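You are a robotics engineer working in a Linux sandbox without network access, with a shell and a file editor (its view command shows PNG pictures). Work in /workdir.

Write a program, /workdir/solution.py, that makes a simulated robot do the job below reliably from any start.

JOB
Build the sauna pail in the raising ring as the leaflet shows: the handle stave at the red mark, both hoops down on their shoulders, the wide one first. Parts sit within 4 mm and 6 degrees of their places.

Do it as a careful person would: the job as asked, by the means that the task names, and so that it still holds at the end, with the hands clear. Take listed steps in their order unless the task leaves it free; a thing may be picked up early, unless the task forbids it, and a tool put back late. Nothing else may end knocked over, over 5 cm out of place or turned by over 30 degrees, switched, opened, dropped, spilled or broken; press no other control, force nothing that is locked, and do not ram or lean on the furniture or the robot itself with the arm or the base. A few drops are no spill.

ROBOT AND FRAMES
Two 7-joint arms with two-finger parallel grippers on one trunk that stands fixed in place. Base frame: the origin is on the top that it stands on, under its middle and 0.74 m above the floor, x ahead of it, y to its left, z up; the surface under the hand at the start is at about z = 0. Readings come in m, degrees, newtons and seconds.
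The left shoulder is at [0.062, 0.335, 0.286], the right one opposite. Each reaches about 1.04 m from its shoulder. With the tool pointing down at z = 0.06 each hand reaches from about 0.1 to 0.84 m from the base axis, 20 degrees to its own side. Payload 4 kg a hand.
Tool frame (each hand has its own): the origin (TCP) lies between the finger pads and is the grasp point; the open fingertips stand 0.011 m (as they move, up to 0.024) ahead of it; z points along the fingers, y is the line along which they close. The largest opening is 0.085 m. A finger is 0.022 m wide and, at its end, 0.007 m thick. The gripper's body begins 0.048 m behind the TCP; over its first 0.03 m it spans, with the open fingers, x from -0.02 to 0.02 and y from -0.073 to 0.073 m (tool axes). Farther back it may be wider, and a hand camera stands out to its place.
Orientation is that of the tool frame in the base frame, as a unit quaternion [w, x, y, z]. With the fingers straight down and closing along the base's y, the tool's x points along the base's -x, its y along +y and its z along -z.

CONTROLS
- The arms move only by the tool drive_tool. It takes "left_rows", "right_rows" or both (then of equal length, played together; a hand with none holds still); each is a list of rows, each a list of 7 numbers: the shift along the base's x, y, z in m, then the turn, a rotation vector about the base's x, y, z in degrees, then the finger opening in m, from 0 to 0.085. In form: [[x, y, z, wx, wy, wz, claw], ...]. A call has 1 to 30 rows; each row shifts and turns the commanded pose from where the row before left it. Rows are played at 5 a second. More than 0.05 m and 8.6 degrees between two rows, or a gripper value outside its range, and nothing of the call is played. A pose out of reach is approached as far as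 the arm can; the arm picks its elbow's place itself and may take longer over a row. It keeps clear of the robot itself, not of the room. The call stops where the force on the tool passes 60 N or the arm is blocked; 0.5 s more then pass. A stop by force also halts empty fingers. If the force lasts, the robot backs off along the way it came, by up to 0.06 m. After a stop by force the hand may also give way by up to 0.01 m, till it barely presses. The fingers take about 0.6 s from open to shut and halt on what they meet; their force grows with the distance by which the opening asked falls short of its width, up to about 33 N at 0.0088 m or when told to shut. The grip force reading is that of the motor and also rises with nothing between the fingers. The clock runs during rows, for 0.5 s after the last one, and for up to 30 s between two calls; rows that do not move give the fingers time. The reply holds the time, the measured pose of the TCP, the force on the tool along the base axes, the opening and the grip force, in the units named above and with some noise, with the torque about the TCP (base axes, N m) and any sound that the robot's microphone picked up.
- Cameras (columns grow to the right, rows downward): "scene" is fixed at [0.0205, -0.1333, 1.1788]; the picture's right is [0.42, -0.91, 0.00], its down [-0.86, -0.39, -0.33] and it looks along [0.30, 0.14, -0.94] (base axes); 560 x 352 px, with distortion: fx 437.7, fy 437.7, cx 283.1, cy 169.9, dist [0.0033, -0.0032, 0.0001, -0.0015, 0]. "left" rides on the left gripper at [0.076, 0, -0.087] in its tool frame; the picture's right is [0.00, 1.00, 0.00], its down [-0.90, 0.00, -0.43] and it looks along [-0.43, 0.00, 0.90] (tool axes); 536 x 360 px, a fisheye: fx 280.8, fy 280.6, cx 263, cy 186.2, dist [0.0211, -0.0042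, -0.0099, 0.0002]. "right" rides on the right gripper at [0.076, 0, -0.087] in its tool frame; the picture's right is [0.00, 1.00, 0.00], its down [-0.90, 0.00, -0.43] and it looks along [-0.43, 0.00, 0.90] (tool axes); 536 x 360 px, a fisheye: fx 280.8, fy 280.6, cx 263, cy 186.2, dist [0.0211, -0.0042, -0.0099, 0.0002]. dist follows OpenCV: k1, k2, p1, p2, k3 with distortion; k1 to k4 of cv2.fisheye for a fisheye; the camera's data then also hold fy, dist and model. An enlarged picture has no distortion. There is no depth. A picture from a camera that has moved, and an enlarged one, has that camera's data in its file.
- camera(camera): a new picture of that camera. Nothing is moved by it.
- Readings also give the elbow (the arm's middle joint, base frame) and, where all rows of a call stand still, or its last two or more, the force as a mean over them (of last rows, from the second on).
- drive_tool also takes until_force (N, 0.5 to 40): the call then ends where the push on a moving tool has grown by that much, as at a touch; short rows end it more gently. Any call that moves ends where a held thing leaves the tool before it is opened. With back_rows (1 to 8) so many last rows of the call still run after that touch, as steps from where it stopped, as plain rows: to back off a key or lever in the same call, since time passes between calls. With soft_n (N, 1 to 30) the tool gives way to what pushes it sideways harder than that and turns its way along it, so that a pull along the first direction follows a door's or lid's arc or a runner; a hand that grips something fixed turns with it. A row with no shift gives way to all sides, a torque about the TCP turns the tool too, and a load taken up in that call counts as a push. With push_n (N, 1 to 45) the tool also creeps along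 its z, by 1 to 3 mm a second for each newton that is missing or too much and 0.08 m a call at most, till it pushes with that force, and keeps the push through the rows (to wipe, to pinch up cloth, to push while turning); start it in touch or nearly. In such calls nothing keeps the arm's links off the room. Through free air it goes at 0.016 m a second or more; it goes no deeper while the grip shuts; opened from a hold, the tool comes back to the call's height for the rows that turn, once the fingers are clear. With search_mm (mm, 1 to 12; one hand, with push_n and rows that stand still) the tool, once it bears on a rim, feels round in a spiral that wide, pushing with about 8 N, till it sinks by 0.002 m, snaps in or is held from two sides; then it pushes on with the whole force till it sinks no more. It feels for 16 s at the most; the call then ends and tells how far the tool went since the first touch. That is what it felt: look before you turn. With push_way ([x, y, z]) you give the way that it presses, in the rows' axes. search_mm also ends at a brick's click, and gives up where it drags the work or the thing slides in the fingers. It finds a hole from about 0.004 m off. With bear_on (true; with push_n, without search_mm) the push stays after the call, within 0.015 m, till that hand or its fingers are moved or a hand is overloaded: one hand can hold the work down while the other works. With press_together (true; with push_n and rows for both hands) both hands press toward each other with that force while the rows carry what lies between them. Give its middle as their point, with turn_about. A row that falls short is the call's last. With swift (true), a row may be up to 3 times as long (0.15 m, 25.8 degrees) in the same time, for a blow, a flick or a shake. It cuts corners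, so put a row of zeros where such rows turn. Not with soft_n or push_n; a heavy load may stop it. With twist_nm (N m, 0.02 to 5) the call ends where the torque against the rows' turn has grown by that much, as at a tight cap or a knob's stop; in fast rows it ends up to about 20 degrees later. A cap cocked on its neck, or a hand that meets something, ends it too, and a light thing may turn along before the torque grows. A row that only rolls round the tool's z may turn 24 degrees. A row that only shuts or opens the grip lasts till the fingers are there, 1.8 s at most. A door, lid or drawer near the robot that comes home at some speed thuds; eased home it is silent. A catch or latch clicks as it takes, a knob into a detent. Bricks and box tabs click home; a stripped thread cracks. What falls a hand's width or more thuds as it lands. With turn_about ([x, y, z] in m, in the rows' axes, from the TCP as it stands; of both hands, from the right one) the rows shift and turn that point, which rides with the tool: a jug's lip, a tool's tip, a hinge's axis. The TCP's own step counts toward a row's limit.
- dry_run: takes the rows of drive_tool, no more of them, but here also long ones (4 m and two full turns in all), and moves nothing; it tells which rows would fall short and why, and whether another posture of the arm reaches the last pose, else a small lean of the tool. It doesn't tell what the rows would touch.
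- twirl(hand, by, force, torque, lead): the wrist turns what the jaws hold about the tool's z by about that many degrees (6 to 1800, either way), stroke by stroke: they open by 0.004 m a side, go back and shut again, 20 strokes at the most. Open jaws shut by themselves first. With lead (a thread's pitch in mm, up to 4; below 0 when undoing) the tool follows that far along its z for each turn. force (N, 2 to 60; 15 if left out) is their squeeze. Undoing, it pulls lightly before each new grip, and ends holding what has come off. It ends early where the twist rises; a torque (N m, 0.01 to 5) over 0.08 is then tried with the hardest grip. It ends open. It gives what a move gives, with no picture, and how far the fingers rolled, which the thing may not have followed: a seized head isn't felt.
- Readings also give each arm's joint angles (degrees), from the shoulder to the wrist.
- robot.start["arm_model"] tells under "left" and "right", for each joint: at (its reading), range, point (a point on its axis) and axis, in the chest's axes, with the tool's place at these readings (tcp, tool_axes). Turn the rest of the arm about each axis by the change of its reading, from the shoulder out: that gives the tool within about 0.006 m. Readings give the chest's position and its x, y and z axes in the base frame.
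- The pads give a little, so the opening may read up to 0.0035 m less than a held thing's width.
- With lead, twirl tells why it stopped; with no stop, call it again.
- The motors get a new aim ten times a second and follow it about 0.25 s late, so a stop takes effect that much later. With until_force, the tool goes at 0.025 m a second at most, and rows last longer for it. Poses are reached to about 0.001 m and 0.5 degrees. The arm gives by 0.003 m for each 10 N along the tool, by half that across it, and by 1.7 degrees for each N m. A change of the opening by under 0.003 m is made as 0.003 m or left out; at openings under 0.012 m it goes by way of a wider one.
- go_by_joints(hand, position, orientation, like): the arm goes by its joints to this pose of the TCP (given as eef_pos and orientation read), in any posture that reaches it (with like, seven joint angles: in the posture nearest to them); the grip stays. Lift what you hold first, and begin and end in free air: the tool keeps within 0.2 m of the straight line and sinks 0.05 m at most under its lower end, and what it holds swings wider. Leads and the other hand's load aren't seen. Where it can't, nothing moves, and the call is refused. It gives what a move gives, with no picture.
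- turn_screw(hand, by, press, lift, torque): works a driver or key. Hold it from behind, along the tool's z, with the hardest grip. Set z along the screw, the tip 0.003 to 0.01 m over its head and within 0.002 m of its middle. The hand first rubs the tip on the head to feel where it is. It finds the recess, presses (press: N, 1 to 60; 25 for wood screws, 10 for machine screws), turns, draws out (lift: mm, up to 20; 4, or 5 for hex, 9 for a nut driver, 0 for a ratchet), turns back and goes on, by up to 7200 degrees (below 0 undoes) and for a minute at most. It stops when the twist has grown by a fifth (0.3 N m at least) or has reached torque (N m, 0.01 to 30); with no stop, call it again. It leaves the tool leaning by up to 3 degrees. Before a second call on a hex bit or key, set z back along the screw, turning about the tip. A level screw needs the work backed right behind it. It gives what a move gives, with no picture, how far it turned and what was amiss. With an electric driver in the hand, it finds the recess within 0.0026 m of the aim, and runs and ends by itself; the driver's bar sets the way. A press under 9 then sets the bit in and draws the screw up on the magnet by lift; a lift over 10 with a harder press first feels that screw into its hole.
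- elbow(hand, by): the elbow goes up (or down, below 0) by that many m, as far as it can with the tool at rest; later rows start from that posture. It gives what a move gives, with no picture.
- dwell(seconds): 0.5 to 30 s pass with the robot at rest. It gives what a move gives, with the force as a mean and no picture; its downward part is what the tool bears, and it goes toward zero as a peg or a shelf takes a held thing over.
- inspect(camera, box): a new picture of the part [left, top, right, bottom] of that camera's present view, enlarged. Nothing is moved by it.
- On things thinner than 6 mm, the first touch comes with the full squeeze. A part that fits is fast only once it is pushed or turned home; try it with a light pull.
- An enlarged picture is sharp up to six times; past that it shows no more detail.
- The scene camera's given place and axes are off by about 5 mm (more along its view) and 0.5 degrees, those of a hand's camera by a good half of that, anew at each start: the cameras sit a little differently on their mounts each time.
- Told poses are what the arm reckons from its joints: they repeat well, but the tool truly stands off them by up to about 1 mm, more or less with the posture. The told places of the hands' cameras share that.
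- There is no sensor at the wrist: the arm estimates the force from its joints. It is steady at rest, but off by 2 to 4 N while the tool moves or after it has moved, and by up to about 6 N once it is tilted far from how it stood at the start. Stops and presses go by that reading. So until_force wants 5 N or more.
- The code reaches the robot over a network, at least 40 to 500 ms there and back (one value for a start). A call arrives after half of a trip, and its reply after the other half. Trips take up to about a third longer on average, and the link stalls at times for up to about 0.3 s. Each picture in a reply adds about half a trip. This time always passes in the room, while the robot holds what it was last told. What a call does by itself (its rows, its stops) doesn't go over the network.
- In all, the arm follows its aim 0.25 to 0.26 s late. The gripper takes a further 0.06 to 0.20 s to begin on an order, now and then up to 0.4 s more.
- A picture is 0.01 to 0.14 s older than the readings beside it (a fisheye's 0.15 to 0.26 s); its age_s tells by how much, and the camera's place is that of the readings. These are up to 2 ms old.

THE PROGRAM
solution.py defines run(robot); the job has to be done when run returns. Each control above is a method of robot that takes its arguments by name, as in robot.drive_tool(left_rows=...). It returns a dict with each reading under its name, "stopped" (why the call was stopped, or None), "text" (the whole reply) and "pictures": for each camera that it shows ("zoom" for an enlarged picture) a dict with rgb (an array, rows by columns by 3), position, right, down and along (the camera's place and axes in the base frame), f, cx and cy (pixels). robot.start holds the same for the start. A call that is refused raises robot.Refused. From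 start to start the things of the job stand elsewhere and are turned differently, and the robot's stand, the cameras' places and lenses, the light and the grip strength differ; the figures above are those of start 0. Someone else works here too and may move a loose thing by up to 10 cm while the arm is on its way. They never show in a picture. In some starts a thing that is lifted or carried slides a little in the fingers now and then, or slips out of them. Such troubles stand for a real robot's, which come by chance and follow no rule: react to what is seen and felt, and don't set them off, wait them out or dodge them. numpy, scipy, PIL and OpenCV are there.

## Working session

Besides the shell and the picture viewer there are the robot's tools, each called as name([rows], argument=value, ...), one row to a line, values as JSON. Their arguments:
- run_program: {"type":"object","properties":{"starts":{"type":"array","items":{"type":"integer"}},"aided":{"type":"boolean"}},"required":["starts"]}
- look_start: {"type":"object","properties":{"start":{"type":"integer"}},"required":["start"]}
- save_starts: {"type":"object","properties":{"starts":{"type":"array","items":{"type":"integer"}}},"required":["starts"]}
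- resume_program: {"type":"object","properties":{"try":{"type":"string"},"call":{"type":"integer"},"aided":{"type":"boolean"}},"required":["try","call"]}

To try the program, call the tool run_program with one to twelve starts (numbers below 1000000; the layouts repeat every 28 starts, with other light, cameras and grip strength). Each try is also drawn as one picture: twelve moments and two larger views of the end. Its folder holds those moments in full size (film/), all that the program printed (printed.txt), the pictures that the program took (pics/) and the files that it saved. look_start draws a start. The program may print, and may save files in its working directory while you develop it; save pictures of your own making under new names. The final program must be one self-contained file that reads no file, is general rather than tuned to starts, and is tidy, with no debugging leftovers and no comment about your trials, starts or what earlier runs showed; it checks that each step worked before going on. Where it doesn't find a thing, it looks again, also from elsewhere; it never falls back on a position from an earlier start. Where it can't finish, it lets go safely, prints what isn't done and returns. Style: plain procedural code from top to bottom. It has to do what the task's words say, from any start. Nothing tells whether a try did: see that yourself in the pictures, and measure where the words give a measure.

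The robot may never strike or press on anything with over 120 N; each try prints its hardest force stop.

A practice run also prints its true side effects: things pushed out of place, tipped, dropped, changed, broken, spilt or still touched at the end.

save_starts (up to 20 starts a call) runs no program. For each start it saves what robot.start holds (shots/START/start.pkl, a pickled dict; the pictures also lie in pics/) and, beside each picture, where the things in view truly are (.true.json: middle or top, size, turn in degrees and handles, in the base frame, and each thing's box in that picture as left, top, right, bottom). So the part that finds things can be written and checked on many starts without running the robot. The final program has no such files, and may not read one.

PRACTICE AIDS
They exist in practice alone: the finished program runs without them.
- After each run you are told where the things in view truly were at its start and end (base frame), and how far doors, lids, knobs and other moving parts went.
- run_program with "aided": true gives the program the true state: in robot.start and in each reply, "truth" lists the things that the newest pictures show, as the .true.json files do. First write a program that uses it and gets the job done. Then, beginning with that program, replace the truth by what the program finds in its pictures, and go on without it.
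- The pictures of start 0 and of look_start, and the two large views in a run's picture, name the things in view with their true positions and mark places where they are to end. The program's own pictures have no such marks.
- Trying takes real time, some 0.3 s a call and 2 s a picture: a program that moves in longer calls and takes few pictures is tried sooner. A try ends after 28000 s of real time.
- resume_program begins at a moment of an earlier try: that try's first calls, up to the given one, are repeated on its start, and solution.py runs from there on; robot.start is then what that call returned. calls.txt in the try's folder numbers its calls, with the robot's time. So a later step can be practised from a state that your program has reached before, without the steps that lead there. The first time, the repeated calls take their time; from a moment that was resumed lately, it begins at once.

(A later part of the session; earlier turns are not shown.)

```bash
cd /workdir && cat src/50_ring* src/60_shapes*
```

```text
# ---------------------------------------------------------------- the raising ring

def ring_edges():
    """The bottom's rim, the groove's outer rim, the screws and the red mark, which lies along x."""
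    grey = np.ones(3) / 3
    parts = [polygon_edges(circle(0.0634 / np.cos(np.pi / STAVES), 0.031, STAVES, SECTOR / 2), 0.004, grey),
             polygon_edges(circle(0.077, 0.031, 60), 0.01, -grey),
             polygon_edges(np.array([(0.0805, 0, 0.0323), (0.0984, -0.013, 0.0323), (0.0984, 0.013, 0.0323)]),
                           0.003, [0.7, -0.7, 0])]
    parts += [polygon_edges(circle(0.0037, 0, 10) + screw, 0.01, [0, 0.5, 0.5])
              for screw in circle(0.091, RING_TOP, 3, 60)]
    return np.vstack(parts)


def spot_ring(pic):
    """The ring's rough pose: a pale disc within a dark groove, with a red mark beside it."""
    low, cell = np.array([0.0, -0.6]), 0.002
    plan, shown = plan_view(pic, RING_TOP, low, [0.7, 0.6], cell)
    radius = np.hypot(*np.mgrid[-50:51, -50:51]) * cell
    zones = [(radius > a) & (radius < b) for a, b in ((0.045, 0.06), (0.066, 0.075), (0.081, 0.098))]
    blue = np.log(plan[..., 2] + 0.05)
    disc, groove, rim = (cv2.filter2D(blue, -1, zone / zone.sum()) for zone in zones)
    covered = cv2.filter2D(shown.astype(np.float32), -1, zones[2] / zones[2].sum()) > 0.9
    score = np.minimum(disc - rim, 2 * (rim - groove)) * covered
    centre = low + cell * np.array(np.unravel_index(score.argmax(), score.shape))
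    colours = sample(pic.rgb, project(pic, circle(0.092, RING_TOP, 360) + np.r_[centre, 0])) + 0.05
    red = ndimage.uniform_filter1d(np.log(colours[:, 0] / colours[:, 1]), 9, mode="wrap")
    if score.max() < 0.3 or red.max() - np.median(red) < 0.25:
        return None
    return shift(*centre) @ turn("z", float(red.argmax()))


def ring_matches(pic, hiders=()):
    """Points on the ring and their edges in a picture, sought by shifting the ring till they agree."""
    edges, ring = ring_edges(), S.ring
    edges = edges[~behind(pic.eye[:3, 3], placed(ring, edges[:, 0]), hiders)]
    for reach in (0.008, 0.005, 0.003, 0.002, 0.0015):
        points, spin = placed(ring, edges[:, 0]), ring[:3, :3].T
        found = find_edges(pic, points, edges[:, 1] @ spin, edges[:, 2] @ spin, edges[:, 3], reach)
        weights = np.clip(found[2] / 0.08, 0, 1)

        def misfits(v):
            errors = misfit(pic, placed(ring @ shift(*v[:3]) @ turn("z", 600 * v[3]), edges[:, 0]), found)
            return np.r_[softened(errors * weights, reach / 3), v / 10]

        step = least_squares(misfits, np.zeros(4), x_scale=0.001, max_nfev=8).x
        ring = ring @ shift(*step[:3]) @ turn("z", 600 * step[3])
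    return edges[:, 0], found, weights


def calibrate(pics):
    """Fits the ring's pose, the joints' zeros and the cameras' mounts to pictures of the ring.

    Returns how far the edges lie off in the end, as the median for the worse camera."""
    rough, matches = S.ring, [ring_matches(pic) for pic in pics]
    spread = np.r_[0.01, 0.01, 0.1, np.tile([0.002, 0.002, 0.004] + [0.004] * 3 + [0.12] * 7, 2)]

    def misfits(values):
        S.ring = shift(values[0], values[1]) @ rough @ turn("z", np.degrees(values[2]))
        for hand, part in zip(HANDS, values[3:].reshape(2, -1)):
            S.mount_error[hand], S.zeros[hand] = nudge(part[:6]), part[6:]
        for pic in pics:
            pic.eye = true_eye(pic)
        return [misfit(pic, placed(S.ring, points), found) * weights
                for pic, (points, found, weights) in zip(pics, matches)]

    values = np.zeros(len(spread))
    for scale in (0.003, 0.0005):
        values = least_squares(lambda v: np.r_[softened(np.concatenate(misfits(v)), scale), 0.0015 * v / spread],
                               values, x_scale=spread, max_nfev=10).x
    errors = misfits(values)
    note(S.reply)
    return max(np.median([abs(e) for pic, some in zip(pics, errors) if pic.hand == hand for e in some if e])
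               for hand in HANDS)


def softened(errors, scale):
    """Errors whose squares grow but slowly beyond the scale."""
    return np.sign(errors) * scale * np.sqrt(np.log1p((errors / scale)**2))


def find_ring():
    """Finds the ring, and with its help how the hand cameras truly sit."""
    for hand, x, y in (("right", 0.28, -0.02), ("left", 0.28, 0.15), ("right", 0.33, -0.2), ("left", 0.4, 0.0)):
        park(OTHER[hand])
        pic = look(hand, np.array([x, y, 0.0]), upward([0, 15, 15, 15, 15], [0, 0, 90, 180, 270]), 0.56, 0.36)
        S.ring = None if pic is None else spot_ring(pic)
        if S.ring is not None:
            break
    else:
        raise Setback("the raising ring is not to be seen")
    pics, centre = [], placed(S.ring, [0, 0, RING_TOP])
    for hand in (hand, OTHER[hand]):
        park(OTHER[hand])
        for tilt, side, distance, roll in ((5, 0, 0.4, 0), (25, 90 * SIDE[hand], 0.46, 3), (25, 180, 0.46, 6), (20, 0, 0.44, 9), (20, 0, 0.33, 4)):
            poses = viewpoints(hand, centre, upward([[tilt], [tilt / 2]], [side, side - 40, side + 40]), distance)
            costs = np.arange(6)[:, None] * 0.3 + 0.8 * np.abs((np.arange(12) - roll + 6) % 12 - 6)
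            best = choose(hand, poses.reshape(-1, 1, 4, 4), costs.ravel(), carried_balls(hand), obstacles(),
                          standing_arm(OTHER[hand]))
            if best is not None:
                travel(hand, best[1][0])
                pics.append(snap(hand, centre, 0.115))
    if calibrate(pics) > 0.0007:
        raise Setback("the raising ring does not look as it should")
    S.ring_pics = pics


# ---------------------------------------------------------------- the parts' shapes
# A stave's frame has z along its inner face from foot to top, and x pointing out of the pail.
# A hoop's frame lies in its middle, with z along its axis.

FREE = (0.01, 0.01, 0.01, 0.3, 0.3, 0.3)
LEVEL = (0.01, 0.01, 1e-5, 1e-5, 1e-5, 0.3)
SNUG = (0.001, 0.001, 0.001, 0.02, 0.02, 0.02)
PINCHED = (1e-5, 0.01, 0.01, 0.3, 1e-5, 1e-5)


def solid(pieces, boxes, mix):
    """A shape from the corners of its convex pieces: their planes, and points along its edges.

    Each edge point comes with its tangent and its two faces' normals. The boxes stand in for the
    shape in clearances, and mix is the blend of colour channels in which it outshines the table."""
    planes, edges = [], []
    for corners in pieces:
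        hull = ConvexHull(corners)
        planes.append(np.unique(hull.equations.round(7), axis=0))
        for face, k in np.argwhere(hull.neighbors > np.arange(len(hull.neighbors))[:, None]):
            normals = hull.equations[[face, hull.neighbors[face, k]], :3]
            a, b = corners[np.delete(hull.simplices[face], k)]
            count = int(np.linalg.norm(b - a) / 0.003 + 0.3) * int(normals[0] @ normals[1] < 0.999)
            edges += [[a + (b - a) * (n + 0.5) / count, unit(b - a), *normals] for n in range(count)]
    edges = np.array(edges)
    touched = sum((edges[:, 0] @ p[:, :3].T + p[:, 3]).max(1) < 0.0001 for p in planes)
    centres = [placed(T, combinations(*[np.linspace(-h, h, int(h / 0.007 + 1.5)) for h in np.maximum(half - 0.005, 0)]).T)
               for T, half in boxes]
    return SimpleNamespace(planes=planes, edges=edges[touched < 2], corners=np.vstack(pieces), boxes=boxes,
                           balls=np.insert(np.vstack(centres), 3, 0.006, axis=1), mix=np.array(mix))


def body_section(z, radius, inset=0.0):
    """Corners of a stave's cross-section, in millimetres from the pail's axis and its foot."""
    inner, half = 65.3 - 0.07 * z, np.pi / STAVES
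    corners = [(inner, side * (inner * np.tan(half) - 0.1 - inset), z) for side in (1, -1)]
    return corners + [(radius * np.cos(a), radius * np.sin(a), z)
                      for a in np.linspace(-1, 1, 5) * (half - (0.1 + inset) / radius)]


def neck_section(z, half_width):
    inner = 57.2 - 0.04 * (z - 115)
    return [(inner + depth, side * half_width * flare, z) for depth, flare in ((0, 1), (7.6, 1.14)) for side in (1, -1)]


def stave_shape(handle):
    """A stave, with the plane that lies midway between two pads that pinch its top."""
    pieces = [body_section(0, 74.4, 2.0) + body_section(3.5, 76.5) + body_section(30, 76.5),
              body_section(30, 74.4) + body_section(84, 71.7),
              body_section(84, 69.2) + body_section(112, 67.5) + body_section(115, 65.3, 0.8)]
    boxes = [(shift(0.001, 0, -0.0155), np.array([0.0065, 0.0208, 0.042])),
             (shift(-0.0005, 0, 0.042), np.array([0.005, 0.0178, 0.0155]))]
    if handle:
        pieces.append(neck_section(115, 14) + neck_section(172.5, 14.2) + neck_section(182.5, 11.5)
                      + neck_section(187.3, 6.3))
        boxes.append((shift(-0.0005, 0, 0.094), np.array([0.005, 0.0152, 0.0365])))
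    shape = solid([placed(inverse(SEATED), np.array(piece) / 1000) for piece in pieces], boxes, [0.2, 0.3, 0.5])
    shape.midplane = shift(-0.0013) @ turn("y", 1.3) if handle else shift(-0.0007)
    return shape


def hoop_shape(radius, height):
    section = [(r, 0, z) for r in (radius - HOOP_WALL, radius) for z in (-height / 2, height / 2)]
    corners = placed(turn("z", np.linspace(0, 360, 33)), section)
    boxes = [(turn("z", angle) @ shift(radius - 0.001), np.array([0.0025, radius * 0.2, height / 2]))
             for angle in np.arange(0, 360, 22.5)]
    return solid(np.concatenate([corners[:-1], corners[1:]], 1), boxes, [0.9, 0, -0.9])


def rack_shape(slots):
    """A rack of two rails and the bars between its slots, with its frame on the table."""
    length = 0.023 * slots - 0.004
    spans = [((0.0225, 0.032), (-length, length)), ((-0.032, -0.0225), (-length, length))]
    spans += [((-0.0225, 0.0225), np.clip([y - 0.016, y + 0.016], -length, length))
              for y in 0.046 * (np.arange(slots + 1) - slots / 2)]
    return solid([np.array([(x, y, z) for x in xs for y in ys for z in (0, RACK_TOP)]) for xs, ys in spans],
                 [(shift(z=RACK_TOP / 2), np.array([0.032, length, RACK_TOP / 2]))], [0, 0, 0])


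def boxes_of(parts):
    return [(part.pose @ where, half) for part in parts for where, half in part.shape.boxes]


# ---------------------------------------------------------------- fitting shapes to pictures

def entry(shape, eye, points):
    """At what share of the way to each point the line of sight enters the shape (its own frame)."""
    first = np.full(len(points), np.inf)
    for planes in shape.planes:
        rate = planes[:, :3] @ (points - eye).T
        at = -(planes[:, :3] @ eye + planes[:, 3] + 0.00005)[:, None] / np.where(rate == 0, 1e-12, rate)
        enter, leave = np.where(rate < 0, at, 0).max(0), np.where(rate < 0, np.inf, at).min(0)
        first = np.where(enter < leave, np.minimum(first, enter), first)
    return first


def shown_edges(pic, shape, T, hiders):
    """The edges that show in a picture: rows of point, tangent and outward way; and which are outline."""
    eye, edges = placed(inverse(T), pic.eye[:3, 3]), shape.edges
    front = (edges[:, 2:] * unit(eye - edges[:, :1])).sum(-1)
    rim = front[:, 0] * front[:, 1] < 0
    sharp = (front.min(1) > 0.15) & ((edges[:, 2] * edges[:, 3]).sum(1) < 0.6)
    edges, rim = edges[rim | sharp], rim[rim | sharp]
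    met, points = entry(shape, eye, edges[:, 0]), placed(T, edges[:, 0])
    shown = (met > 1) & in_view(pic, points) & ~behind(pic.eye[:3, 3], points, hiders)
    rows = np.stack([edges[:, 0], edges[:, 1], edges[:, 2] + edges[:, 3]], 1)
    return rows[shown], (rim & np.isinf(met))[shown]


def align(pics, shape, guess, reaches, hiders=(), slack=FREE):
    """Draws a shape's pose to the edges within reach in the pictures; returns it with the share met.

    Slack tells how far it may have shifted along, and turned about, each of its own axes."""
    stiffness, moved = np.diag((0.001 / np.array(slack))**2), np.zeros(6)
    for reach in reaches:
        rates, errors, weights = [np.zeros((0, 6))], [[]], [[]]
        for pic in pics:
            edges, outline = shown_edges(pic, shape, guess, hiders)
            if len(edges):
                points, spin = placed(guess, edges[:, 0]), guess[:3, :3]
                found = find_edges(pic, points, edges[:, 1] @ spin.T, edges[:, 2] @ spin.T,
                                   np.outer(outline & (reach > 0.0025), shape.mix), reach)
                error = misfit(pic, points, found)
                slope = np.stack([misfit(pic, points + 1e-5 * way, found) - error for way in spin.T], 1) / 1e-5
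                rates.append(np.c_[slope, np.cross(edges[:, 0], slope)])
                errors.append(error)
                weights.append(np.clip(found[2] / 0.1, 0, 1) * np.where(outline | (reach < 0.0025), 1, 0.2))
        rates, errors, weights = np.vstack(rates), np.concatenate(errors), np.concatenate(weights)
        step = np.zeros(6)
        for _ in range(4):
            trust = rates.T * weights / (1 + ((errors + rates @ step) / (0.4 * reach))**2)
            step = -np.linalg.solve(trust @ rates + stiffness, trust @ errors + stiffness @ moved)
        guess, moved = guess @ nudge(step), moved + step
    return guess, np.sum(weights * np.exp(-((errors + rates @ step) / (0.5 * reach))**2)) / (len(errors) + 20)


def fit(pics, shape, guesses, hiders=(), finest=0.001, tries=6, slack=FREE):
    """The best alignment from any of the guesses, shaken a few times out of false matches."""
    reaches = [r for r in (0.006, 0.004, 0.003, 0.002, 0.0015) if r > finest] + [finest]
    fits = [align(pics, shape, guess, reaches, hiders, slack) for guess in guesses]
    for k in range(tries):
        fits.sort(key=lambda result: -result[1])
        if fits[0][1] < 0.2:
            break
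        second = k % 3 == 1 and len(fits) > 1
        jolt = nudge(S.random.normal(0, np.minimum(slack, [0.0025, 0.0007, 0.002, 0.01, 0.03, 0.07])))
        fits[second] = max(fits[second], align(pics, shape, fits[second][0] @ jolt, reaches[2:], hiders, slack),
                           key=lambda result: result[1])
    return max(fits, key=lambda result: result[1])


def support(pics, shape, T, hiders=()):
    """The share of a shape's edges that the clearest of the pictures shows at this pose."""
    return max(align([pic], shape, T, (0.002, 0.0015), hiders, SNUG)[1] for pic in pics)
```

```bash
cd /workdir && cat src/65_spot*
```

```text
# ---------------------------------------------------------------- surveying the table

def tints(pics, mix, height, low, high, cell):
    """For each picture, a plan of a blend of log colours against the table's; NaN where not shown."""
    plans = []
    for pic in pics:
        plan, shown = plan_view(pic, height, low, high, cell)
        table = np.median(np.log(pic.rgb[::5, ::5] + 0.02) @ mix)
        plans.append(np.where(shown, np.log(plan + 0.02) @ np.float32(mix) - table, np.nan))
    return np.array(plans, np.float32)


def mean_plan(plans):
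    return np.nansum(plans, 0) / np.maximum(np.isfinite(plans).sum(0), 1.5)


def least_plan(plans):
    return np.nan_to_num(np.fmin.reduce(plans))


def locate(zones, size, headings, low, cell, least):
    """Scores and level poses of a pattern: zones(x, y) lists plans with a weight and a mask each."""
    x, y = (np.indices([2 * int(size / cell) + 1] * 2) - int(size / cell)) * cell
    scores, poses = [], []
    for T in turn("z", headings):
        score = sum(cv2.filter2D(plan, -1, weight * mask / mask.sum(), borderType=cv2.BORDER_CONSTANT)
                    for plan, weight, mask in zones(x * T[0, 0] + y * T[1, 0], x * T[0, 1] + y * T[1, 1]))
        peaks = (score > least) & (score == cv2.dilate(score, np.ones((9, 9))))
        scores.append(score[peaks])
        poses.append(shift(*(low + cell * np.argwhere(peaks)).T) @ T)
    return np.concatenate(scores), np.concatenate(poses)


def best_apart(scores, poses, distance):
    """The poses from the best score down, without near repeats."""
    kept, order = [], np.argsort(-scores)
    while len(order):
        kept.append(poses[order[0]])
        near = np.linalg.norm(poses[order, :2, 3] - kept[-1][:2, 3], axis=1) < distance
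        order = order[~(near & (np.abs(poses[order, :3, 2] @ kept[-1][:3, 2]) > 0.9))]
    return kept


def spot_leaflet(pics, low, high):
    """Boxes round the leaflet, a white board that leans back from its foot; none if not seen."""
    plans = tints(pics, [-1, 0, 1], 0.0, low, high, 0.004).clip(0, 0.4)
    white, always_white = mean_plan(plans), least_plan(plans)

    def zones(x, y):
        board = (x > 0) & (x < 0.02) & (np.abs(y) < 0.21)
        return [(white, 1, board), (white, -1, (x < 0) & (x > -0.05) & (np.abs(y) < 0.21)),
                (always_white, -0.3, (x > 0) & (x < 0.1) & (np.abs(np.abs(y) - 0.22) < 0.01)),
                (always_white, 0.3, (x > 0) & (x < 0.1) & (np.abs(np.abs(y) - 0.2) < 0.01))]

    feet = best_apart(*locate(zones, 0.25, np.arange(-45.0, 45.0, 1.5), low, 0.004, 0.15), 1.0)
    return [box for foot in feet[:1]
            for box in ((foot @ turn("y", 30) @ shift(0.03, 0, 0.153), np.array([0.032, 0.213, 0.155])),
                        (foot @ shift(0.14, 0, 0.1), np.array([0.06, 0.213, 0.1])))]


def rack_guesses(pics, rack, low, high, covers):
    """Rough poses of dark blocks with a row of darker slots, of this rack's size."""
    cell, length = 0.002, rack.corners[:, 1].max()
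    plans = tints(pics, [0, 1, 0], RACK_TOP, low, high, cell).clip(-1.5, 0.0)
    dark, pale = least_plan(plans), -least_plan(-plans)
    x, y = np.indices(dark.shape) * cell + low[:, None, None]
    dark[inside(np.c_[x.ravel(), y.ravel(), np.full(x.size, 0.033)], covers, 0.003).reshape(x.shape)] = -0.6
    dark[np.hypot(x - S.ring[0, 3], y - S.ring[1, 3]) < RING_OUTER + 0.015] = 0.0

    def zones(x, y):
        body = (np.abs(x) < 0.032) & (np.abs(y) < length)
        slot = body & (np.abs(x) < 0.0225) & (np.abs((y + length + 0.004) % 0.046 - 0.023) < 0.007)
        return [(pale, 0.5, (np.abs(x) < 0.038) & (np.abs(y) < length + 0.012) & ~body), (dark, -1, slot),
                (dark.clip(-1.5, -0.6) - dark.clip(-0.6, 0), 1, body & ~slot)]

    return best_apart(*locate(zones, 0.155, np.arange(-90.0, 90.0, 4.0), low, cell, -0.1), 0.03)


def rack_places(rack):
    """The poses of staves that stand upright in the rack's slots."""
    along = 0.046 * (np.arange(rack.slots) - (rack.slots - 1) / 2)
    return rack.pose @ shift(0, along, RACK_FLOOR + HALF_LENGTH) @ turn("z", 90)


def hoop_guesses(pics, hoop, low, high):
    """Rough poses of copper-red rings of this hoop's size on the table."""
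    radius, _, half_height = hoop.corners.max(0)
    red = mean_plan(tints(pics, [1, 0, -1], half_height, low, high, 0.002)).clip(-0.2, 0.6)

    def zones(x, y):
        off = np.abs(np.hypot(x, y) - radius + 0.001)
        return [(red, 1, off < 0.003), (red, -1, (off > 0.007) & (off < 0.013))]

    return [T @ shift(z=half_height) for T in best_apart(*locate(zones, 0.095, [0.0], low, 0.002, 0.05), 0.03)]


def lying_guesses(pics, low, high):
    """Rough poses of pale boards of a stave's size that lie, lean or stand on edge within these bounds."""
    cell, rise, border = 0.003, 0.008, 24
    low, high = low - border * cell, high + border * cell
    slopes, pale = [], []
    for height in 0.01 + rise * np.arange(14):
        plans = tints(pics, [0, 0, 1], height, low, high, cell)
        slope = np.stack(np.gradient(ndimage.gaussian_filter(plans, (0, 0.7, 0.7)), axis=(1, 2)), -1)
        slopes.append(mean_plan(slope / np.sqrt((slope**2).sum(-1, keepdims=True) + 0.08**2)))
        pale.append(mean_plan(plans))
    slopes, pale = np.array(slopes, np.float32).reshape(-1, 2), np.array(pale, np.float32)
    likely = ndimage.uniform_filter(pale[:7], (1, 5, 5)).max(0) > 0.05
    cells = np.argwhere(likely[border:-border, border:-border]) + border
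    strides = np.array([pale.shape[2], 1, pale[0].size])
    along = np.outer(np.linspace(-1, 1, 7), [0, 0, 0.048])

    def spots(points):
        steps = np.round((points - [0, 0, 0.01]) / [cell, cell, rise]).astype(int)
        return (steps @ strides)[:, None] + cells @ strides[:2]

    broad, narrow = (0.0195, shift(0.004)), (0.006, shift(0.016) @ turn("z", 90))
    lies = [(0.01, 0, 0), (0.02, 0, 0), (0.035, 0, 0), (0.022, 0, 40), (0.019, 10, 0), (0.035, 10, 0), (0.028, 19, 0),
            (0.043, 20, 0), (0.036, 28, 0), (0.043, 37, 0), (0.05, 50, 0), (0.057, 64, 0)]
    scores, poses = [], []
    for height, pitch, roll, half_width, middle in [lie + broad for lie in lies] + [(0.035, 0, 0) + narrow]:
        across = np.outer([-1, 0, 1], [0, 0.55 * half_width, 0])
        sides = [(along + [0, half_width * s, 0], (0, s, 0)) for s in (1, -1)]
        sides += [(across + [0, 0, 0.057 * s], (0, 0, s)) for s in (1, -1)]
        headings = turn("z", np.arange(0, 360 if pitch or roll else 180, 7.5))
        for T in shift(z=height) @ headings @ turn("y", 90 - pitch) @ turn("z", roll):
            falls = [-slopes[spots(placed(T, points))].mean(0) @ unit(T[:2, :3] @ out) for points, out in sides]
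            paleness = np.minimum(pale.ravel()[spots(placed(T, along))], 0.3).mean(0)
            score = np.array([0.25, 0.25, 0.15, 0.15]) @ falls + 0.2 * np.minimum(*falls[:2]) + paleness - 0.3
            scores.append(score[score > 0.35])
            poses.append(shift(*(low + cell * cells[score > 0.35]).T) @ T @ middle)
    return best_apart(np.concatenate(scores), np.concatenate(poses), 0.025)


def standing_guesses(pics, low, high):
    """Rough poses of staves whose pale tops show at a stave's height within these bounds."""
    plans = tints(pics, [0, 0, 1], 0.119, low, high, 0.002)
    top = least_plan(plans).clip(-0.2, 0.5) * (np.isfinite(plans).sum(0) > 1)

    def zones(x, y):
        return [(top, 1, (np.abs(x) < 0.003) & (np.abs(y) < 0.015)),
                (top, -0.9, (np.abs(np.abs(x) - 0.0095) < 0.0025) & (np.abs(y) < 0.02))]

    found = locate(zones, 0.025, np.arange(0.0, 180.0, 15.0), low, 0.002, 0.17)
    return [T @ shift(z=0.119 - HALF_LENGTH) for T in best_apart(*found, 0.02)]


def inside(points, boxes, margin=0.0):
    """Which points lie within the boxes."""
    return box_gap(np.c_[points, np.zeros(len(points))][:, None], boxes) < margin


def identify(pics, guess, hiders, finest):
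    """The stave, plain or with the handle and any way round, that best fits the pictures near a guess."""
    guesses = guess @ TURNED_OVER
    if abs(guess[2, 2]) > 0.9:
        guesses = guesses[np.argsort(-guesses[:, 2, 2])] @ turn("y", -LEAN)
    elif abs(guess[2, 1]) > 0.9:
        on_edge = facing(guesses[:, :3, 2], guesses[:, :3, 0] * [1, 1, 0], guesses[:, :3, 3])
        guesses = on_edge @ turn("z", SECTOR / 2 * on_edge[:, 2, 1])
    T, share = fit(pics, S.plain, guesses[guesses[:, 2, 2] > -0.9], hiders, finest)
    stave = SimpleNamespace(shape=S.plain, pose=T, share=share)
    if abs(guess[2, 2]) > 0.9 and finest <= 0.001:
        T, share = fit(pics, S.plain, guesses[2:], hiders, finest)
        if share > 1.15 * stave.share:
            stave = SimpleNamespace(shape=S.plain, pose=T, share=share)
    if next_slot() == 0:
        T, share = fit(pics, S.handle, stave.pose @ TURNED_OVER, hiders, finest)
        if share > 0.85 * stave.share:
            stave = SimpleNamespace(shape=S.handle, pose=T, share=share)
    lowest = placed(stave.pose, stave.shape.corners)[:, 2].min()
    stave.pose = shift(z=np.clip(-lowest, 0, 0.004)) @ stave.pose
    return stave


def spine(T):
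    """Points along the middle of a stave."""
    return placed(T, np.outer(np.linspace(-1, 1, 9), [0, 0, 0.045]))


def confirm(pics, guesses, finest, misses):
    """Notes the staves that show at the guesses, until so many guesses have failed."""
    for guess in guesses:
        taken = not_staves() + boxes_of(S.loose)
        if misses and inside(spine(guess), taken, 0.002).mean() < 0.4:
            stave = identify(pics, guess, taken, finest)
            lowest = placed(stave.pose, stave.shape.corners)[:, 2].min()
            if stave.share > 0.4 and -0.006 < lowest < 0.05 and inside(spine(stave.pose), taken).mean() < 0.3:
                S.loose.append(stave)
            else:
                misses -= 1


def spot_staves(pics, low, high, finest):
    """Notes the staves that show within the bounds and were not known."""
    confirm(pics, standing_guesses(pics, low, high), finest, 4)
    confirm(pics, lying_guesses(pics, low, high), finest, 4 + 3 * min(S.stalls, 4))


def spot_hoops(pics, low, high):
    """Finds the hoops that are not yet on the pail; a ring that suits both goes to the better fit."""
    covers, found = boxes_of(S.loose + S.seated) + S.leaflet, []
    for hoop in S.hoops[S.hoops_on:]:
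        hoop.pose = None
        found += [(*align(pics, hoop.shape, guess, (0.005, 0.003, 0.002), covers, LEVEL), hoop)
                  for guess in hoop_guesses(pics, hoop.shape, low, high)[:4]]
    taken = [S.ring]
    for T, share, hoop in sorted(found, key=lambda result: -result[1]):
        if share > 0.2 and hoop.pose is None and all(apart(T, other)[0] > 0.05 for other in taken):
            hoop.pose = T
            taken.append(T)


def survey():
    """Looks over each half of the table from three sides and notes all that is on it."""
    pics, centre = {}, S.ring[:2, 3]
    for hand in HANDS:
        park(OTHER[hand])
        middle, first = placed(S.ring, [0, 0.3 * SIDE[hand], 0]), 50 * S.surveys
        views = [look(hand, middle, upward([[22], [12]], side + np.array([0, -25, 25])), 0.62, 0.36, np.arange(6) / 2)
                 for side in (first, first + 120, first + 240)]
        pics[hand] = [pic for pic in views if pic]
    everything = pics["left"] + pics["right"]
    S.surveys += 1
    if S.surveys == 1 and calibrate(S.ring_pics + everything) > 0.0007:
        raise Setback("the cameras do not agree on where the ring is")
    S.leaflet = spot_leaflet(everything, centre - [0, 0.45], centre + [0.45, 0.45]) or S.leaflet
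    S.loose = []
    for hand, slots in zip(HANDS, (6, 5)):
        low = np.array([-0.04, centre[1] - 0.32 + 0.29 * SIDE[hand]])
        high = np.array([centre[0] + 0.4, low[1] + 0.64])
        spot_staves(pics[hand], low, high, 0.002)
        if hand not in S.racks:
            rack, covers = rack_shape(slots), boxes_of(S.loose)
            for guess in rack_guesses(pics[hand], rack, low, high, covers)[:1]:
                S.racks[hand] = SimpleNamespace(
                    shape=rack, slots=slots, pose=align(pics[hand], rack, guess, (0.004, 0.003, 0.002), covers, LEVEL)[0])
        if hand in S.racks:
            confirm(pics[hand], rack_places(S.racks[hand]), 0.002, slots)
    S.loose = sorted(S.loose, key=lambda stave: (stave.shape is S.plain, -stave.share))[:STAVES - len(S.seated)]
    spot_hoops(everything, np.array([0, centre[1] - 0.62]), centre + [0.43, 0.62])


def close_views(hand, points, face, hiders):
    """Two pictures of the points from directions well apart, clear of hiders and not along the face."""
    target, directions = points.mean(0), upward([[12], [22], [32], [42]], np.arange(0.0, 360.0, 30.0))
    costs = np.array([4 * behind(target + 0.34 * way, points, hiders).mean() for way in directions])
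    costs += np.repeat([0.2, 0, 0.3, 0.7], 12) + 5 * np.maximum(0, 0.5 - np.abs(directions @ face))
    pics = []
    for _ in range(4):
        pic = look(hand, target, directions, 0.34, 0.14, costs)
        if pic is None:
            break
        if in_view(pic, points).mean() > 0.6:
            pics.append(pic)
        if len(pics) == 2:
            return pics
        costs += near_to(directions, pic.eye[:3, 3] - target)
    raise Setback(f"the {hand} camera gets no clear view of {np.round(target, 2)}")


def study(hand, stave):
    """Measures a stave and its neighbours from close by; returns the pictures."""
    park(OTHER[hand])
    points = placed(stave.pose, stave.shape.balls[:, :3])
    middle, others = points.mean(0), [other for other in S.loose if other is not stave]
    pics = close_views(hand, points, stave.pose[:3, 0], not_staves() + boxes_of(others))
    for one in [stave] + [other for other in others if np.linalg.norm(other.pose[:3, 3] - middle) < 0.12]:
        hiders = not_staves() + boxes_of([other for other in S.loose if other is not one])
        seen = identify(pics, one.pose, hiders, 0.001)
        if seen.share > 0.35:
            vars(one).update(vars(seen))
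        elif one is stave:
            raise Setback("a stave is not where it was seen")
    S.loose = [stave] + [other for other in others if inside(spine(other.pose), boxes_of([stave])).mean() < 0.5]
    spot_staves(pics, middle[:2] - 0.09, middle[:2] + 0.09, 0.001)
    return pics
```

```bash
cd /workdir && cat src/70_take*
```

```text
# ---------------------------------------------------------------- taking and holding parts
# A hold is a tool pose in a part's frame; a part's grip is the inverse: its pose in the tool frame.

PINCH_OPENING = 0.026


def top_holds(shape):
    """Holds that pinch a stave's top between its faces, upright or tilted towards an edge."""
    tilt, flip = combinations([0, 11, -11, 17, -17, 26, -26], [90, -90])
    middle = shift(z=shape.corners[:, 2].max() - 0.011)
    return middle @ turn("x", 180 + tilt) @ turn("z", flip) @ shift(z=0.012 - finger_reach(0.01)), np.abs(tilt) / 40


def side_holds(stave, pinches):
    """Holds across a stave, with their openings and costs.

    Cheap ones reach well past the stave's widest line and leave room for one of the pinches."""
    top = stave.shape.corners[:, 2].max()
    along, side, roll, pitch, flip, gap, bite = combinations(
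        np.arange(-0.048, top - 0.005, 0.008), [0, 90, 180, 270], [-24, -12, -6, 0, 6, 12, 24],
        [45, 60, 75, 90, 105, 120, 135], [0, 180], [0.009, 0.005, 0.002], [0.012, 0.008, 0.005, 0.001])
    holds = shift(z=along) @ turn("z", side + roll) @ turn("y", pitch) @ turn("z", flip)
    ways = stave.pose[2, :3] @ holds[:, :3, :3]
    broad = np.interp(along, [-0.017, -0.016, 0.037, 0.038, 0.068, 0.069], [0.043, 0.0415, 0.0405, 0.039, 0.038, 0.032])
    width = np.where(side % 180, 0.013, broad)
    floor = 0.011 * np.abs(ways[:, 0]) + (width / 2 + 0.005) * np.abs(ways[:, 1]) - 0.0003
    bite = np.minimum(bite, ((stave.pose @ holds)[:, 2, 3] - floor) / np.maximum(-ways[:, 2], 0.1))
    widest = 0.0025 * np.cos(np.radians(side)) + width / 2 * np.abs(np.sin(np.radians(roll)))
    past = bite * np.sin(np.radians(pitch)) + 0.007 * np.abs(np.cos(np.radians(pitch))) - widest
    costs = (2.5 * (1 + ways[:, 2]) + np.abs(roll) / 12 + np.abs(pitch - 90) / 90 + np.abs(along + 0.07 - top) * 25
             + 700 * np.maximum(0, 0.004 - past) - 30 * past + 0.001 / gap + 3 * (along > top - 0.048))
    keep = (ways[:, 2] < -0.55) & (past > -0.0015) & (bite > -0.0005)
    holds = (holds @ shift(z=bite - finger_reach(width)))[keep]
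    bulk = hand_balls(0.04)[hand_balls(0.04)[:, 3] > 0.01]
    room = np.zeros(len(holds))
    for pinch in pinches:
        room = np.maximum(room, ball_gap(moved_balls(holds, bulk), moved_balls(pinch, bulk)))
    openings = width + 2 * gap + 0.04 * (side % 180 > 0) * np.abs(np.sin(np.radians(roll)))
    return holds, openings[keep].round(3), costs[keep] + 150 * np.maximum(0, 0.025 - room)


def ways_down(tools, opening_height):
    """For tool poses: the poses to hover at, to come down to, and to close at (n, 3, 4, 4)."""
    near = tools @ shift(z=-0.035)
    return np.stack([shift(z=np.maximum(opening_height - near[:, 2, 3], 0.03)) @ near, near, tools], 1)


def tool_gaps(tools, openings, boxes):
    """Clearance of the open gripper from the boxes at tool poses and on its way to them."""
    gaps = np.ones(len(tools))
    for opening in np.unique(openings):
        for back, up in ((0, 0), (0.015, 0), (0.035, 0), (0.035, 0.035), (0.035, 0.07), (0, 0.04)):
            some = (openings == opening) & (gaps > -0.002)
            if some.any():
                balls = moved_balls(shift(z=up) @ tools[some] @ shift(z=-back), hand_balls(opening))
                gaps[some] = np.minimum(gaps[some], box_gap(balls, boxes))
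                gaps[some] = np.minimum(gaps[some], np.where(table_gap(balls) < -0.001, -1, 1))
    return gaps


def plan_take(part, hand, holds, openings, costs, least_gap):
    """The cheapest of the holds that this hand can get to with that much room, or None."""
    tools = part.pose @ holds
    gaps = tool_gaps(tools, openings, clutter(part))
    costs = costs + 200 * np.maximum(0, 0.006 - gaps) + S.random.normal(0, 0.03 + 0.15 * max(S.stalls - 1, 0), len(costs))
    order = np.argsort(costs)[gaps[np.argsort(costs)] > least_gap]
    alike = np.round(np.c_[tools[order, :3, 3] / 0.012, 6 * tools[order, :3, 2], 2 * tools[order, :3, 0]])
    order = order[np.sort(np.unique(alike, axis=0, return_index=True)[1])]
    for some in (order[:25], order[25:100], order[100::len(order) // 150 + 1]):
        best = choose(hand, ways_down(tools[some], 0.175), costs[some], hand_balls(0.06), clutter(),
                      parked_arm(OTHER[hand]), 0.1)
        if best:
            k = some[best[0]]
            return SimpleNamespace(hand=hand, hold=holds[k], opening=openings[k], posture=best[1][0],
                                   cost=best[2] - 4 * SIDE[hand] * part.pose[1, 3])
    return None


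def lies_over(upper, lower):
    lifted = moved_balls(shift(z=np.arange(0.008, 0.06, 0.008)) @ lower.pose, lower.shape.balls - [0, 0, 0, 0.003])
    return box_gap(lifted, boxes_of([upper])).min() < 0


def covered(part):
    """Whether a loose part lies over this one; of two that seem to cross, the lower one is covered."""
    return any(lies_over(other, part) and (other.pose[2, 3] > part.pose[2, 3] or not lies_over(part, other))
               for other in S.loose + S.hoops[S.hoops_on:] if other is not part and other.pose is not None)


def take(part, plan, pics):
    """Takes a part as planned, after a last look from just above it, and lifts it."""
    hand = plan.hand
    park(OTHER[hand])
    travel(hand, plan.posture)
    set_fingers(hand, plan.opening)
    pic = snap(hand, placed(part.pose, part.shape.balls[:, :3]).mean(0), 0.11)
    hiders = boxes_of([other for other in S.loose + S.seated if other is not part])
    T, _ = align(pics + [pic], part.shape, part.pose, (0.002, 0.0015, 0.001), hiders)
    if support([pic], part.shape, T, hiders) < 0.3:
        raise Setback("a part is no longer where it was measured")
    tool = shift(*(T[:2, 3] - part.pose[:2, 3])) @ part.pose @ plan.hold
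    part.pose = T
    for goal in ways_down(tool[None], 0.175)[0, 1:]:
        feel_to(hand, goal)
    set_fingers(hand, 0.0)
    part.grip, S.held[hand] = inverse(S.tool[hand]) @ part.pose, part
    S.loose = [other for other in S.loose if other is not part]
    if rise(hand) or S.width[hand] < EMPTY:
        raise Setback(f"the {hand} hand did not lift its part")


def find_grip(hand, pics, grips, slack=FREE):
    """The held part's grip, one of these or slid from the first of them, and how well the pictures bear it out."""
    part, tool = S.held[hand], S.tool[hand]
    T, share = fit(pics, part.shape, tool @ grips, tries=4, slack=slack)
    if share < 0.5:
        pads = tool @ shift(z=finger_reach(S.width[hand]) - 0.005)
        slides = nudge(S.random.normal(0, [0.005, 0, 0.005, 0, 0, 0.1 * (slack is FREE)], (26, 6)))
        swings = pads @ turn("y", np.r_[np.arange(-48.0, 49.0, 6.0), np.arange(-12.0, 13.0, 3.0)]) @ inverse(pads)
        slid, better = fit(pics, part.shape, swings @ tool @ slides @ grips[0], slack=slack)
        T = slid if better > 1.1 * share else T
    return inverse(tool) @ T, support(pics, part.shape, T)


def check_grip(hand, pics, grips, slack=FREE):
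    """Notes how the hand holds its part; returns by what distance and angle that has changed."""
    part = S.held[hand]
    grip, share = find_grip(hand, pics, grips, slack)
    if share < 0.35:
        raise Setback(f"the {hand} hand does not hold its part as it should")
    before, part.grip = part.grip, grip
    return apart(before, grip)


def pinched_grips(stave):
    """The stave's grip with its top flat between the pads, and the same with its faces swapped."""
    middle = stave.grip @ stave.shape.midplane
    flat = facing(middle[:3, 2] * [1, 0, 1], middle[:3, 0] * [0, 1, 0], middle[:3, 3] * [1, 0, 1])
    return flat @ TURNED_OVER[:2] @ inverse(stave.shape.midplane)


def held_middle(hand):
    part = S.held[hand]
    return placed(S.tool[hand] @ part.grip, part.shape.balls[:, :3]).mean(0)


def let_go(hand, opening, back=0.04):
    """Opens the fingers and draws them off."""
    set_fingers(hand, min(opening, OPEN))
    S.held[hand] = None
    feel_to(hand, S.tool[hand] @ shift(z=-back), 20)


def rise(hand):
    """Lifts the hand and its load straight up above what stands round it; returns why it was stopped."""
    balls = moved_balls(S.tool[hand], carried_balls(hand))
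    at_handle = S.seated and ball_gap(balls * [1, 1, 0, 1], np.r_[way_in(0)[3, :2, 3], 0, 0.03][None]) < 0
    lift = (0.21 if at_handle else 0.14) - table_gap(balls)
    return drive(hand, shift(z=lift) @ S.tool[hand], 0.005, until_force=25) if lift > 0.005 else None


def resting_places(part):
    """Poses in which the held part touches the table: lying flat, or leaning if it is held by its end."""
    hold, rest = inverse(part.grip), np.eye(4)
    if part.shape in (S.plain, S.handle):
        axis, angle = min([(axis, angle) for axis in "yx" for angle in (90, -90)], key=lambda a: (turn(*a) @ hold)[2, 2])
        rest = turn(axis, angle if (turn(axis, angle) @ hold)[2, 2] < -0.5 else 0.6 * angle)
    tips = moved_balls(rest @ hold, hand_balls(0.04))
    lowest = min(placed(rest, part.shape.corners)[:, 2].min(), table_gap(tips))
    x, y, angle = combinations(np.arange(-0.16, 0.33, 0.03), np.arange(-0.52, 0.53, 0.04), np.arange(0, 360, 30))
    return S.ring @ shift(x, y, -lowest) @ turn("z", angle) @ rest


def put_down(hand):
    """Lays the held part down where it has room."""
    part, hold = S.held[hand], inverse(S.held[hand].grip)
    places = resting_places(part)
    room = box_gap(moved_balls(places, part.shape.balls) * [1, 1, 0.1, 1], clutter())
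    keep = np.flatnonzero((room > 0.012) & (places[:, 0, 3] > 0.14))
    opening = min(S.width[hand] + 0.018, OPEN)
    keep = keep[tool_gaps(places[keep] @ hold, np.full(len(keep), opening), clutter()) > 0.006]
    costs = 60 * np.maximum(0, 0.045 - room) + 2 * np.linalg.norm(places[:, :2, 3] - S.tool[hand][:2, 3], axis=1)
    keep = keep[np.argsort(costs[keep])[:600]]
    tools = places[keep] @ hold
    park(OTHER[hand])
    best = choose(hand, np.stack([shift(z=0.15) @ tools, tools], 1), costs[keep], hand_balls(opening), clutter(),
                  standing_arm(OTHER[hand]), 0.1)
    if best is None:
        raise Setback("there is no free place to put a part down")
    travel(hand, best[1][0])
    drive(hand, tools[best[0]], 0.005, until_force=7)
    part.pose = S.tool[hand] @ part.grip
    let_go(hand, opening)
    rise(hand)


def plan_drag(stave, hand):
    """How this hand can slide a lying stave, under its fingertips, to where there is room round it."""
    angle, length = combinations(np.arange(0, 360, 15.0), np.arange(0.02, 0.13, 0.015))
    ways = placed(turn("z", angle), [1, 0, 0]) * length[:, None]
    boxes, balls = clutter(stave), stave.shape.balls
    gaps = np.array([box_gap(moved_balls(shift(*(share * ways).T) @ stave.pose, balls), boxes)
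                     for share in np.linspace(0, 1, 7)])
    waist = moved_balls(shift(*ways.T) @ stave.pose, balls[np.abs(balls[:, 2] + 0.01) < 0.02])
    free = ((gaps.min(0) > np.minimum(gaps[0], 0.004) - 0.002) & (box_gap(waist, boxes) > 0.02)
            & (waist[:, :, 0].min(1) > 0.1) & (gaps[-1] > 0.002))
    side, tilt, roll = combinations(np.arange(0, 360, 45), [0, 15, 30], np.arange(0, 360, 45))
    top = placed(stave.pose, balls[:, :3]).mean(0) + [0, 0, 0.005]
    tools = (shift(*top) @ turn("z", side) @ turn("y", 180 + tilt) @ turn("z", roll)
             @ shift(z=-finger_reach(0) - 0.009 * np.sin(np.radians(tilt))))
    for way in ways[free][np.argsort(length[free])][:6]:
        clear = np.min([tool_gaps(shift(*(share * way)) @ tools, np.zeros(len(tools)), boxes)
                        for share in (0, 0.5, 1)], 0) > 0.002
        sequences = np.concatenate([ways_down(tools[clear], 0.175), shift(*way) @ tools[clear, None]], 1)
        best = choose(hand, sequences, tilt[clear] / 15, hand_balls(0), clutter(), parked_arm(OTHER[hand]), 0.1)
        if best:
            return SimpleNamespace(hand=hand, tools=sequences[best[0]], posture=best[1][0], way=way, cost=best[2])
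    return None


def drag(stave, plan):
    hand = plan.hand
    park(OTHER[hand])
    travel(hand, plan.posture)
    set_fingers(hand, 0.0)
    feel_to(hand, plan.tools[1])
    drive(hand, shift(z=-0.006) @ plan.tools[2], 0.003, until_force=6)
    drive(hand, shift(*plan.way) @ S.tool[hand], 0.004, push_n=7, push_way=[0, 0, -1])
    stave.pose = shift(*plan.way) @ stave.pose
    feel_to(hand, S.tool[hand] @ shift(z=-0.035), 25)
    rise(hand)
```

```bash
cd /workdir && cat src/75_seat*
```

```text
# ---------------------------------------------------------------- standing the staves in the ring

def next_slot():
    """The first empty place, counted anticlockwise from the red mark; None if the ring is full."""
    return min(set(range(STAVES)) - {stave.slot for stave in S.seated}, default=None)


def way_in(slot, outward=0.0):
    """A stave's poses over and outside of its place, beside its neighbours, between them, and home."""
    wide_berth = 0.03 if slot in (1, STAVES - 1) else 0.015
    steps = shift([wide_berth, 0.014, outward, outward], 0, GROOVE_FLOOR + np.array([0.14, 0.033, 0.03, 0]))
    return S.ring @ turn("z", slot * SECTOR) @ steps @ SEATED


def plan_seat(hand, hold, start=None):
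    """The postures in which this hand, with this hold, stands a stave in the next place, or None."""
    tools = way_in(next_slot()) @ hold
    along = np.array([tools[0] + share * (tools[1] - tools[0]) for share in (0, 0.3, 0.6)] + list(tools[1:]))
    gap = min(box_gap(moved_balls(along, hand_balls(0.011)), clutter()).min(),
              tool_gaps(tools[3:], np.array([PINCH_OPENING]), clutter())[0])
    if gap < 0.0:
        return None
    return choose(hand, tools[None], [200 * max(0, 0.004 - gap)], hand_balls(PINCH_OPENING), clutter(),
                  parked_arm(OTHER[hand]), 0.1, start)


def seating_holds(hand, shape):
    """The top holds with which this hand can stand a stave in the next place, and their costs."""
    holds, costs = top_holds(shape)
    plans = [plan_seat(hand, hold, S.parked[hand]) for hold in holds]
    costs = costs + [plan[2] if plan else np.inf for plan in plans]
    return holds[np.isfinite(costs)], costs[np.isfinite(costs)]


def plan_stave(stave, hands, least_gap):
    """How to take a stave: by its top if it stands and can go straight in, else across it."""
    plans = []
    if stave.pose[2, 2] > 0.9:
        for hand in hands:
            holds, costs = seating_holds(hand, stave.shape)
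            plans.append(plan_take(stave, hand, holds, np.full(len(holds), PINCH_OPENING), costs, least_gap))
    direct = any(plans)
    if not direct:
        plans = [plan_take(stave, hand, *side_holds(stave, seating_holds(OTHER[hand], stave.shape)[0]), least_gap)
                 for hand in hands]
    plan = min(filter(None, plans), key=lambda plan: plan.cost, default=None)
    if plan:
        plan.direct = direct
    return plan


def plan_handover(giver, taker):
    """The taker's hold and both arms' postures for passing the stave over free table, or None."""
    stave = S.held[giver]
    given = inverse(stave.grip)
    holds, costs = seating_holds(taker, stave.shape)
    giving = moved_balls(given, hand_balls(S.width[giver] + 0.016))
    gaps = np.min([ball_gap(moved_balls(holds @ shift(z=-back), hand_balls(0.036)), giving) for back in (0, 0.03)], 0)
    costs = costs + 100 * np.maximum(0, 0.012 - gaps)
    for k in [k for k in np.argsort(costs) if gaps[k] > 0.003][:4]:
        spots = S.random.uniform([0.25, -0.35, 0.2], [0.48, 0.35, 0.3], (20000, 3))
        places = pose(Rotation.random(len(spots), S.random).as_matrix(), spots)
        gives, takes = places @ given, places @ holds[k]
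        keep = ((gives[:, 2, 2] < -0.3) & (takes[:, 2, 2] < -0.3) & (np.abs(spots[:, 1] - S.ring[1, 3]) > 0.17)
                & ((takes - gives)[:, 1, 2] * SIDE[giver] > 0.5))
        gives, takes = gives[keep][:300], takes[keep][:300]
        total = 3 * gives[:, 2, 3]
        for hand, tools in ((giver, gives), (taker, takes)):
            index, joints, strain = postures(hand, tools)
            least = np.full(len(tools), np.inf)
            np.minimum.at(least, index, strain + effort(S.joints[hand], joints))
            total = total + least
        for n in np.argsort(total)[:20]:
            give = choose(giver, (gives[n] @ shift(z=[-0.07, 0]))[None], [0], carried_balls(giver), obstacles(),
                          standing_arm(taker))
            if give:
                other = np.concatenate(whole_arm(giver, give[1][1:], hand_balls(S.width[giver])), 1)[0]
                receive = choose(taker, (takes[n] @ shift(z=[-0.08, 0]))[None], [0], hand_balls(0.036), obstacles(),
                                 other[other[:, 3] > 0.021])
                if receive:
                    return holds[k], give[1][1], receive[1][0]
    return None


def hand_over(giver):
    """Passes the stave to the other hand, which takes it by its top; returns whether it could."""
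    taker, stave = OTHER[giver], S.held[giver]
    for _ in range(3):
        park(taker)
        plan = plan_handover(giver, taker) if len(seating_holds(taker, stave.shape)[0]) else None
        if plan is None:
            return False
        hold, giving, taking = plan
        travel(giver, giving)
        set_fingers(taker, 0.036)
        travel(taker, taking)
        distance, angle = check_grip(giver, [snap(hand, held_middle(giver), 0.1) for hand in HANDS],
                                     stave.grip @ TURNED_OVER)
        if distance < 0.01 and angle < 10:
            break
    else:
        return False
    goal = S.tool[giver] @ stave.grip @ hold
    feel_to(taker, goal @ shift(z=-0.04))
    feel_to(taker, goal, 10)
    set_fingers(taker, 0.0)
    if not 0.004 < S.width[taker] < 0.016:
        let_go(taker, 0.036, 0.08)
        raise Setback(f"the {taker} hand did not get hold of the stave's top")
    stave.grip, S.held[taker] = inverse(S.tool[taker]) @ S.tool[giver] @ stave.grip, stave
    let_go(giver, S.width[giver] + 0.02, 0.07)
    return True


def watch(hand):
    """Pictures of the held part from the hand's own camera and, face on, from the other hand's."""
    target, face = held_middle(hand), S.tool[hand][:3, 1]
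    directions = upward([[40], [52], [64]], np.arange(0.0, 360.0, 20.0))
    eyes = target + 0.3 * directions
    body = moved_balls(S.tool[hand], hand_balls(S.width[hand]))
    sight = np.insert(np.linspace(target + 0.04 * directions, eyes, 12, axis=1), 3, 0.0, axis=2)
    costs = 3 * (1 - np.abs(directions @ face)) + 100 * np.maximum(0, 0.015 - ball_gap(sight, body))
    side_view = look(OTHER[hand], target, directions, 0.3, 0.13, costs)
    return [snap(hand, target, 0.1)] + [side_view] * (side_view is not None)


def present(hand):
    """Brings the pinched stave over the next place and measures there how it is held."""
    stave = S.held[hand]
    plan = plan_seat(hand, inverse(stave.grip))
    for _ in range(2):
        if plan:
            park(OTHER[hand])
            travel(hand, plan[1][0])
            _, angle = check_grip(hand, watch(hand), pinched_grips(stave), PINCHED)
            plan = plan_seat(hand, inverse(stave.grip))
            if plan and angle < 20:
                return
    raise Setback("the stave cannot go in as it is held")


def seat(hand):
    """Stands the held stave in the next place of the ring and checks that it stands there."""
    stave = S.held[hand]
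    for outward in (-0.0004, -0.002, 0.0012, -0.0034):
        present(hand)
        way = way_in(next_slot(), outward)
        tools = way @ inverse(stave.grip)
        for goal in (tools[1], tools[2], shift(z=-0.002) @ tools[3]):
            if drive(hand, goal, 0.004, until_force=10):
                break
        if S.width[hand] < EMPTY:
            raise Setback("the stave slipped out on its way down")
        if (S.tool[hand] @ stave.grip)[2, 3] < way[3, 2, 3] + 0.004:
            break
        for goal in tools[2::-1]:
            if goal[2, 3] > S.tool[hand][2, 3] - 0.004:
                feel_to(hand, goal, 25)
    else:
        raise Setback("the stave does not go down into the groove")
    let_go(hand, PINCH_OPENING)
    drive(hand, shift(z=0.05) @ S.tool[hand])
    stave.pose, stave.slot = way_in(next_slot())[3], next_slot()
    S.seated.append(stave)
    if not stands(stave, [snap(side, stave.pose[:3, 3], 0.12) for side in HANDS]):
        rise(hand)
        check_pail()


def stands(stave, pics):
    """Whether the pictures show the stave upright in its place."""
    hiders = boxes_of([other for other in S.seated if other is not stave]) + [(S.ring, np.array([0.09, 0.09, RING_TOP]))]
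    T, share = fit(pics, stave.shape, [stave.pose], hiders, tries=2)
    off = difference(stave.pose, T)
    log("stands", stave.slot, "%.2f" % share, (difference(np.eye(4), inverse(stave.pose) @ T) * [1000, 1000, 1000, 57, 57, 57]).round(1))
    return share > 0.3 and np.linalg.norm(off * [1, 1, 0.4, 0.03, 0.03, 0.02]) < (0.005 if stave.slot else 0.0035)


def pail_views(tilt):
    """Pictures of the pail from the left and from the right."""
    pics, sides = [], np.array([0, 20, -20, 40, -40])
    for hand in HANDS:
        park(OTHER[hand])
        pics.append(look(hand, placed(S.ring, [0, 0, 0.09]), upward([[tilt], [tilt - 8]], 90 * SIDE[hand] + sides),
                         0.33, 0.13, np.abs(sides) / 30 + [[0], [0.5]]))
    if not all(pics):
        raise Setback("the cameras get no view of the pail")
    return pics


def check_pail():
    """Makes sure that the staves in the ring stand in their places; any other counts as loose again."""
    doubtful = S.seated
    for tilt in (35, 20, 48):
        pics = pail_views(tilt)
        doubtful = [stave for stave in doubtful if not stands(stave, pics)]
        if not doubtful:
            return
    S.seated = [stave for stave in S.seated if not any(stave is one for one in doubtful)]
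    raise Setback("a stave does not stand in its place")


def in_the_way(slot):
    """The loose staves that lie where the next stave has to come down."""
    way = way_in(slot)
    balls = moved_balls(np.linspace(way[1:], way[0], 6).reshape(-1, 4, 4), S.plain.balls)
    return [stave for stave in S.loose if box_gap(balls, boxes_of([stave])).min() < 0.004]


def next_stave():
    """Picks the stave to take next, with a plan: what is in the way first, then from the ring out."""
    wanted = [stave for stave in S.loose if (stave.shape is S.handle) == (next_slot() == 0)]
    if not wanted:
        raise Setback("no stave for the next place is to be seen")
    wanted = in_the_way(next_slot()) or sorted(wanted, key=lambda stave: (
        min(apart(stave.pose, S.ring)[0], 0.2) - 0.03 * (stave.pose[2, 2] > 0.9)))
    near = sorted([stave for stave in S.loose if apart(stave.pose, wanted[0].pose)[0] < 0.16],
                  key=lambda stave: apart(stave.pose, wanted[0].pose)[0])
    for staves, least_gap in ((wanted, 0.003), (wanted, 0.001), (near, 0.001)):
        for stave in staves:
            plan = None if covered(stave) else plan_stave(stave, HANDS, least_gap)
            if plan:
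                return stave, plan
    return min(near, key=covered), None


def add_stave():
    """Stands one more stave in the ring, or else moves one to where it is better taken."""
    stave, plan = next_stave()
    hand = plan.hand if plan else HANDS[int(stave.pose[1, 3] < 0)]
    pics = study(hand, stave)
    if covered(stave):
        return
    plan = plan_stave(stave, [hand], 0.0005) or plan_stave(stave, [OTHER[hand]], 0.0005)
    if plan is None:
        plan = plan_drag(stave, hand) or plan_drag(stave, OTHER[hand])
        if plan is None:
            raise Setback("a stave can be neither taken nor slid out")
        drag(stave, plan)
        return
    hand = plan.hand
    take(stave, plan, pics)
    if not plan.direct:
        check_grip(hand, [snap(hand, held_middle(hand), 0.1)], stave.grip[None])
    fits = (stave.shape is S.handle) == (next_slot() == 0) and not in_the_way(next_slot())
    if fits and plan.direct:
        seat(hand)
    elif fits and hand_over(hand):
        seat(OTHER[hand])
    else:
        put_down(hand)
        survey()
```

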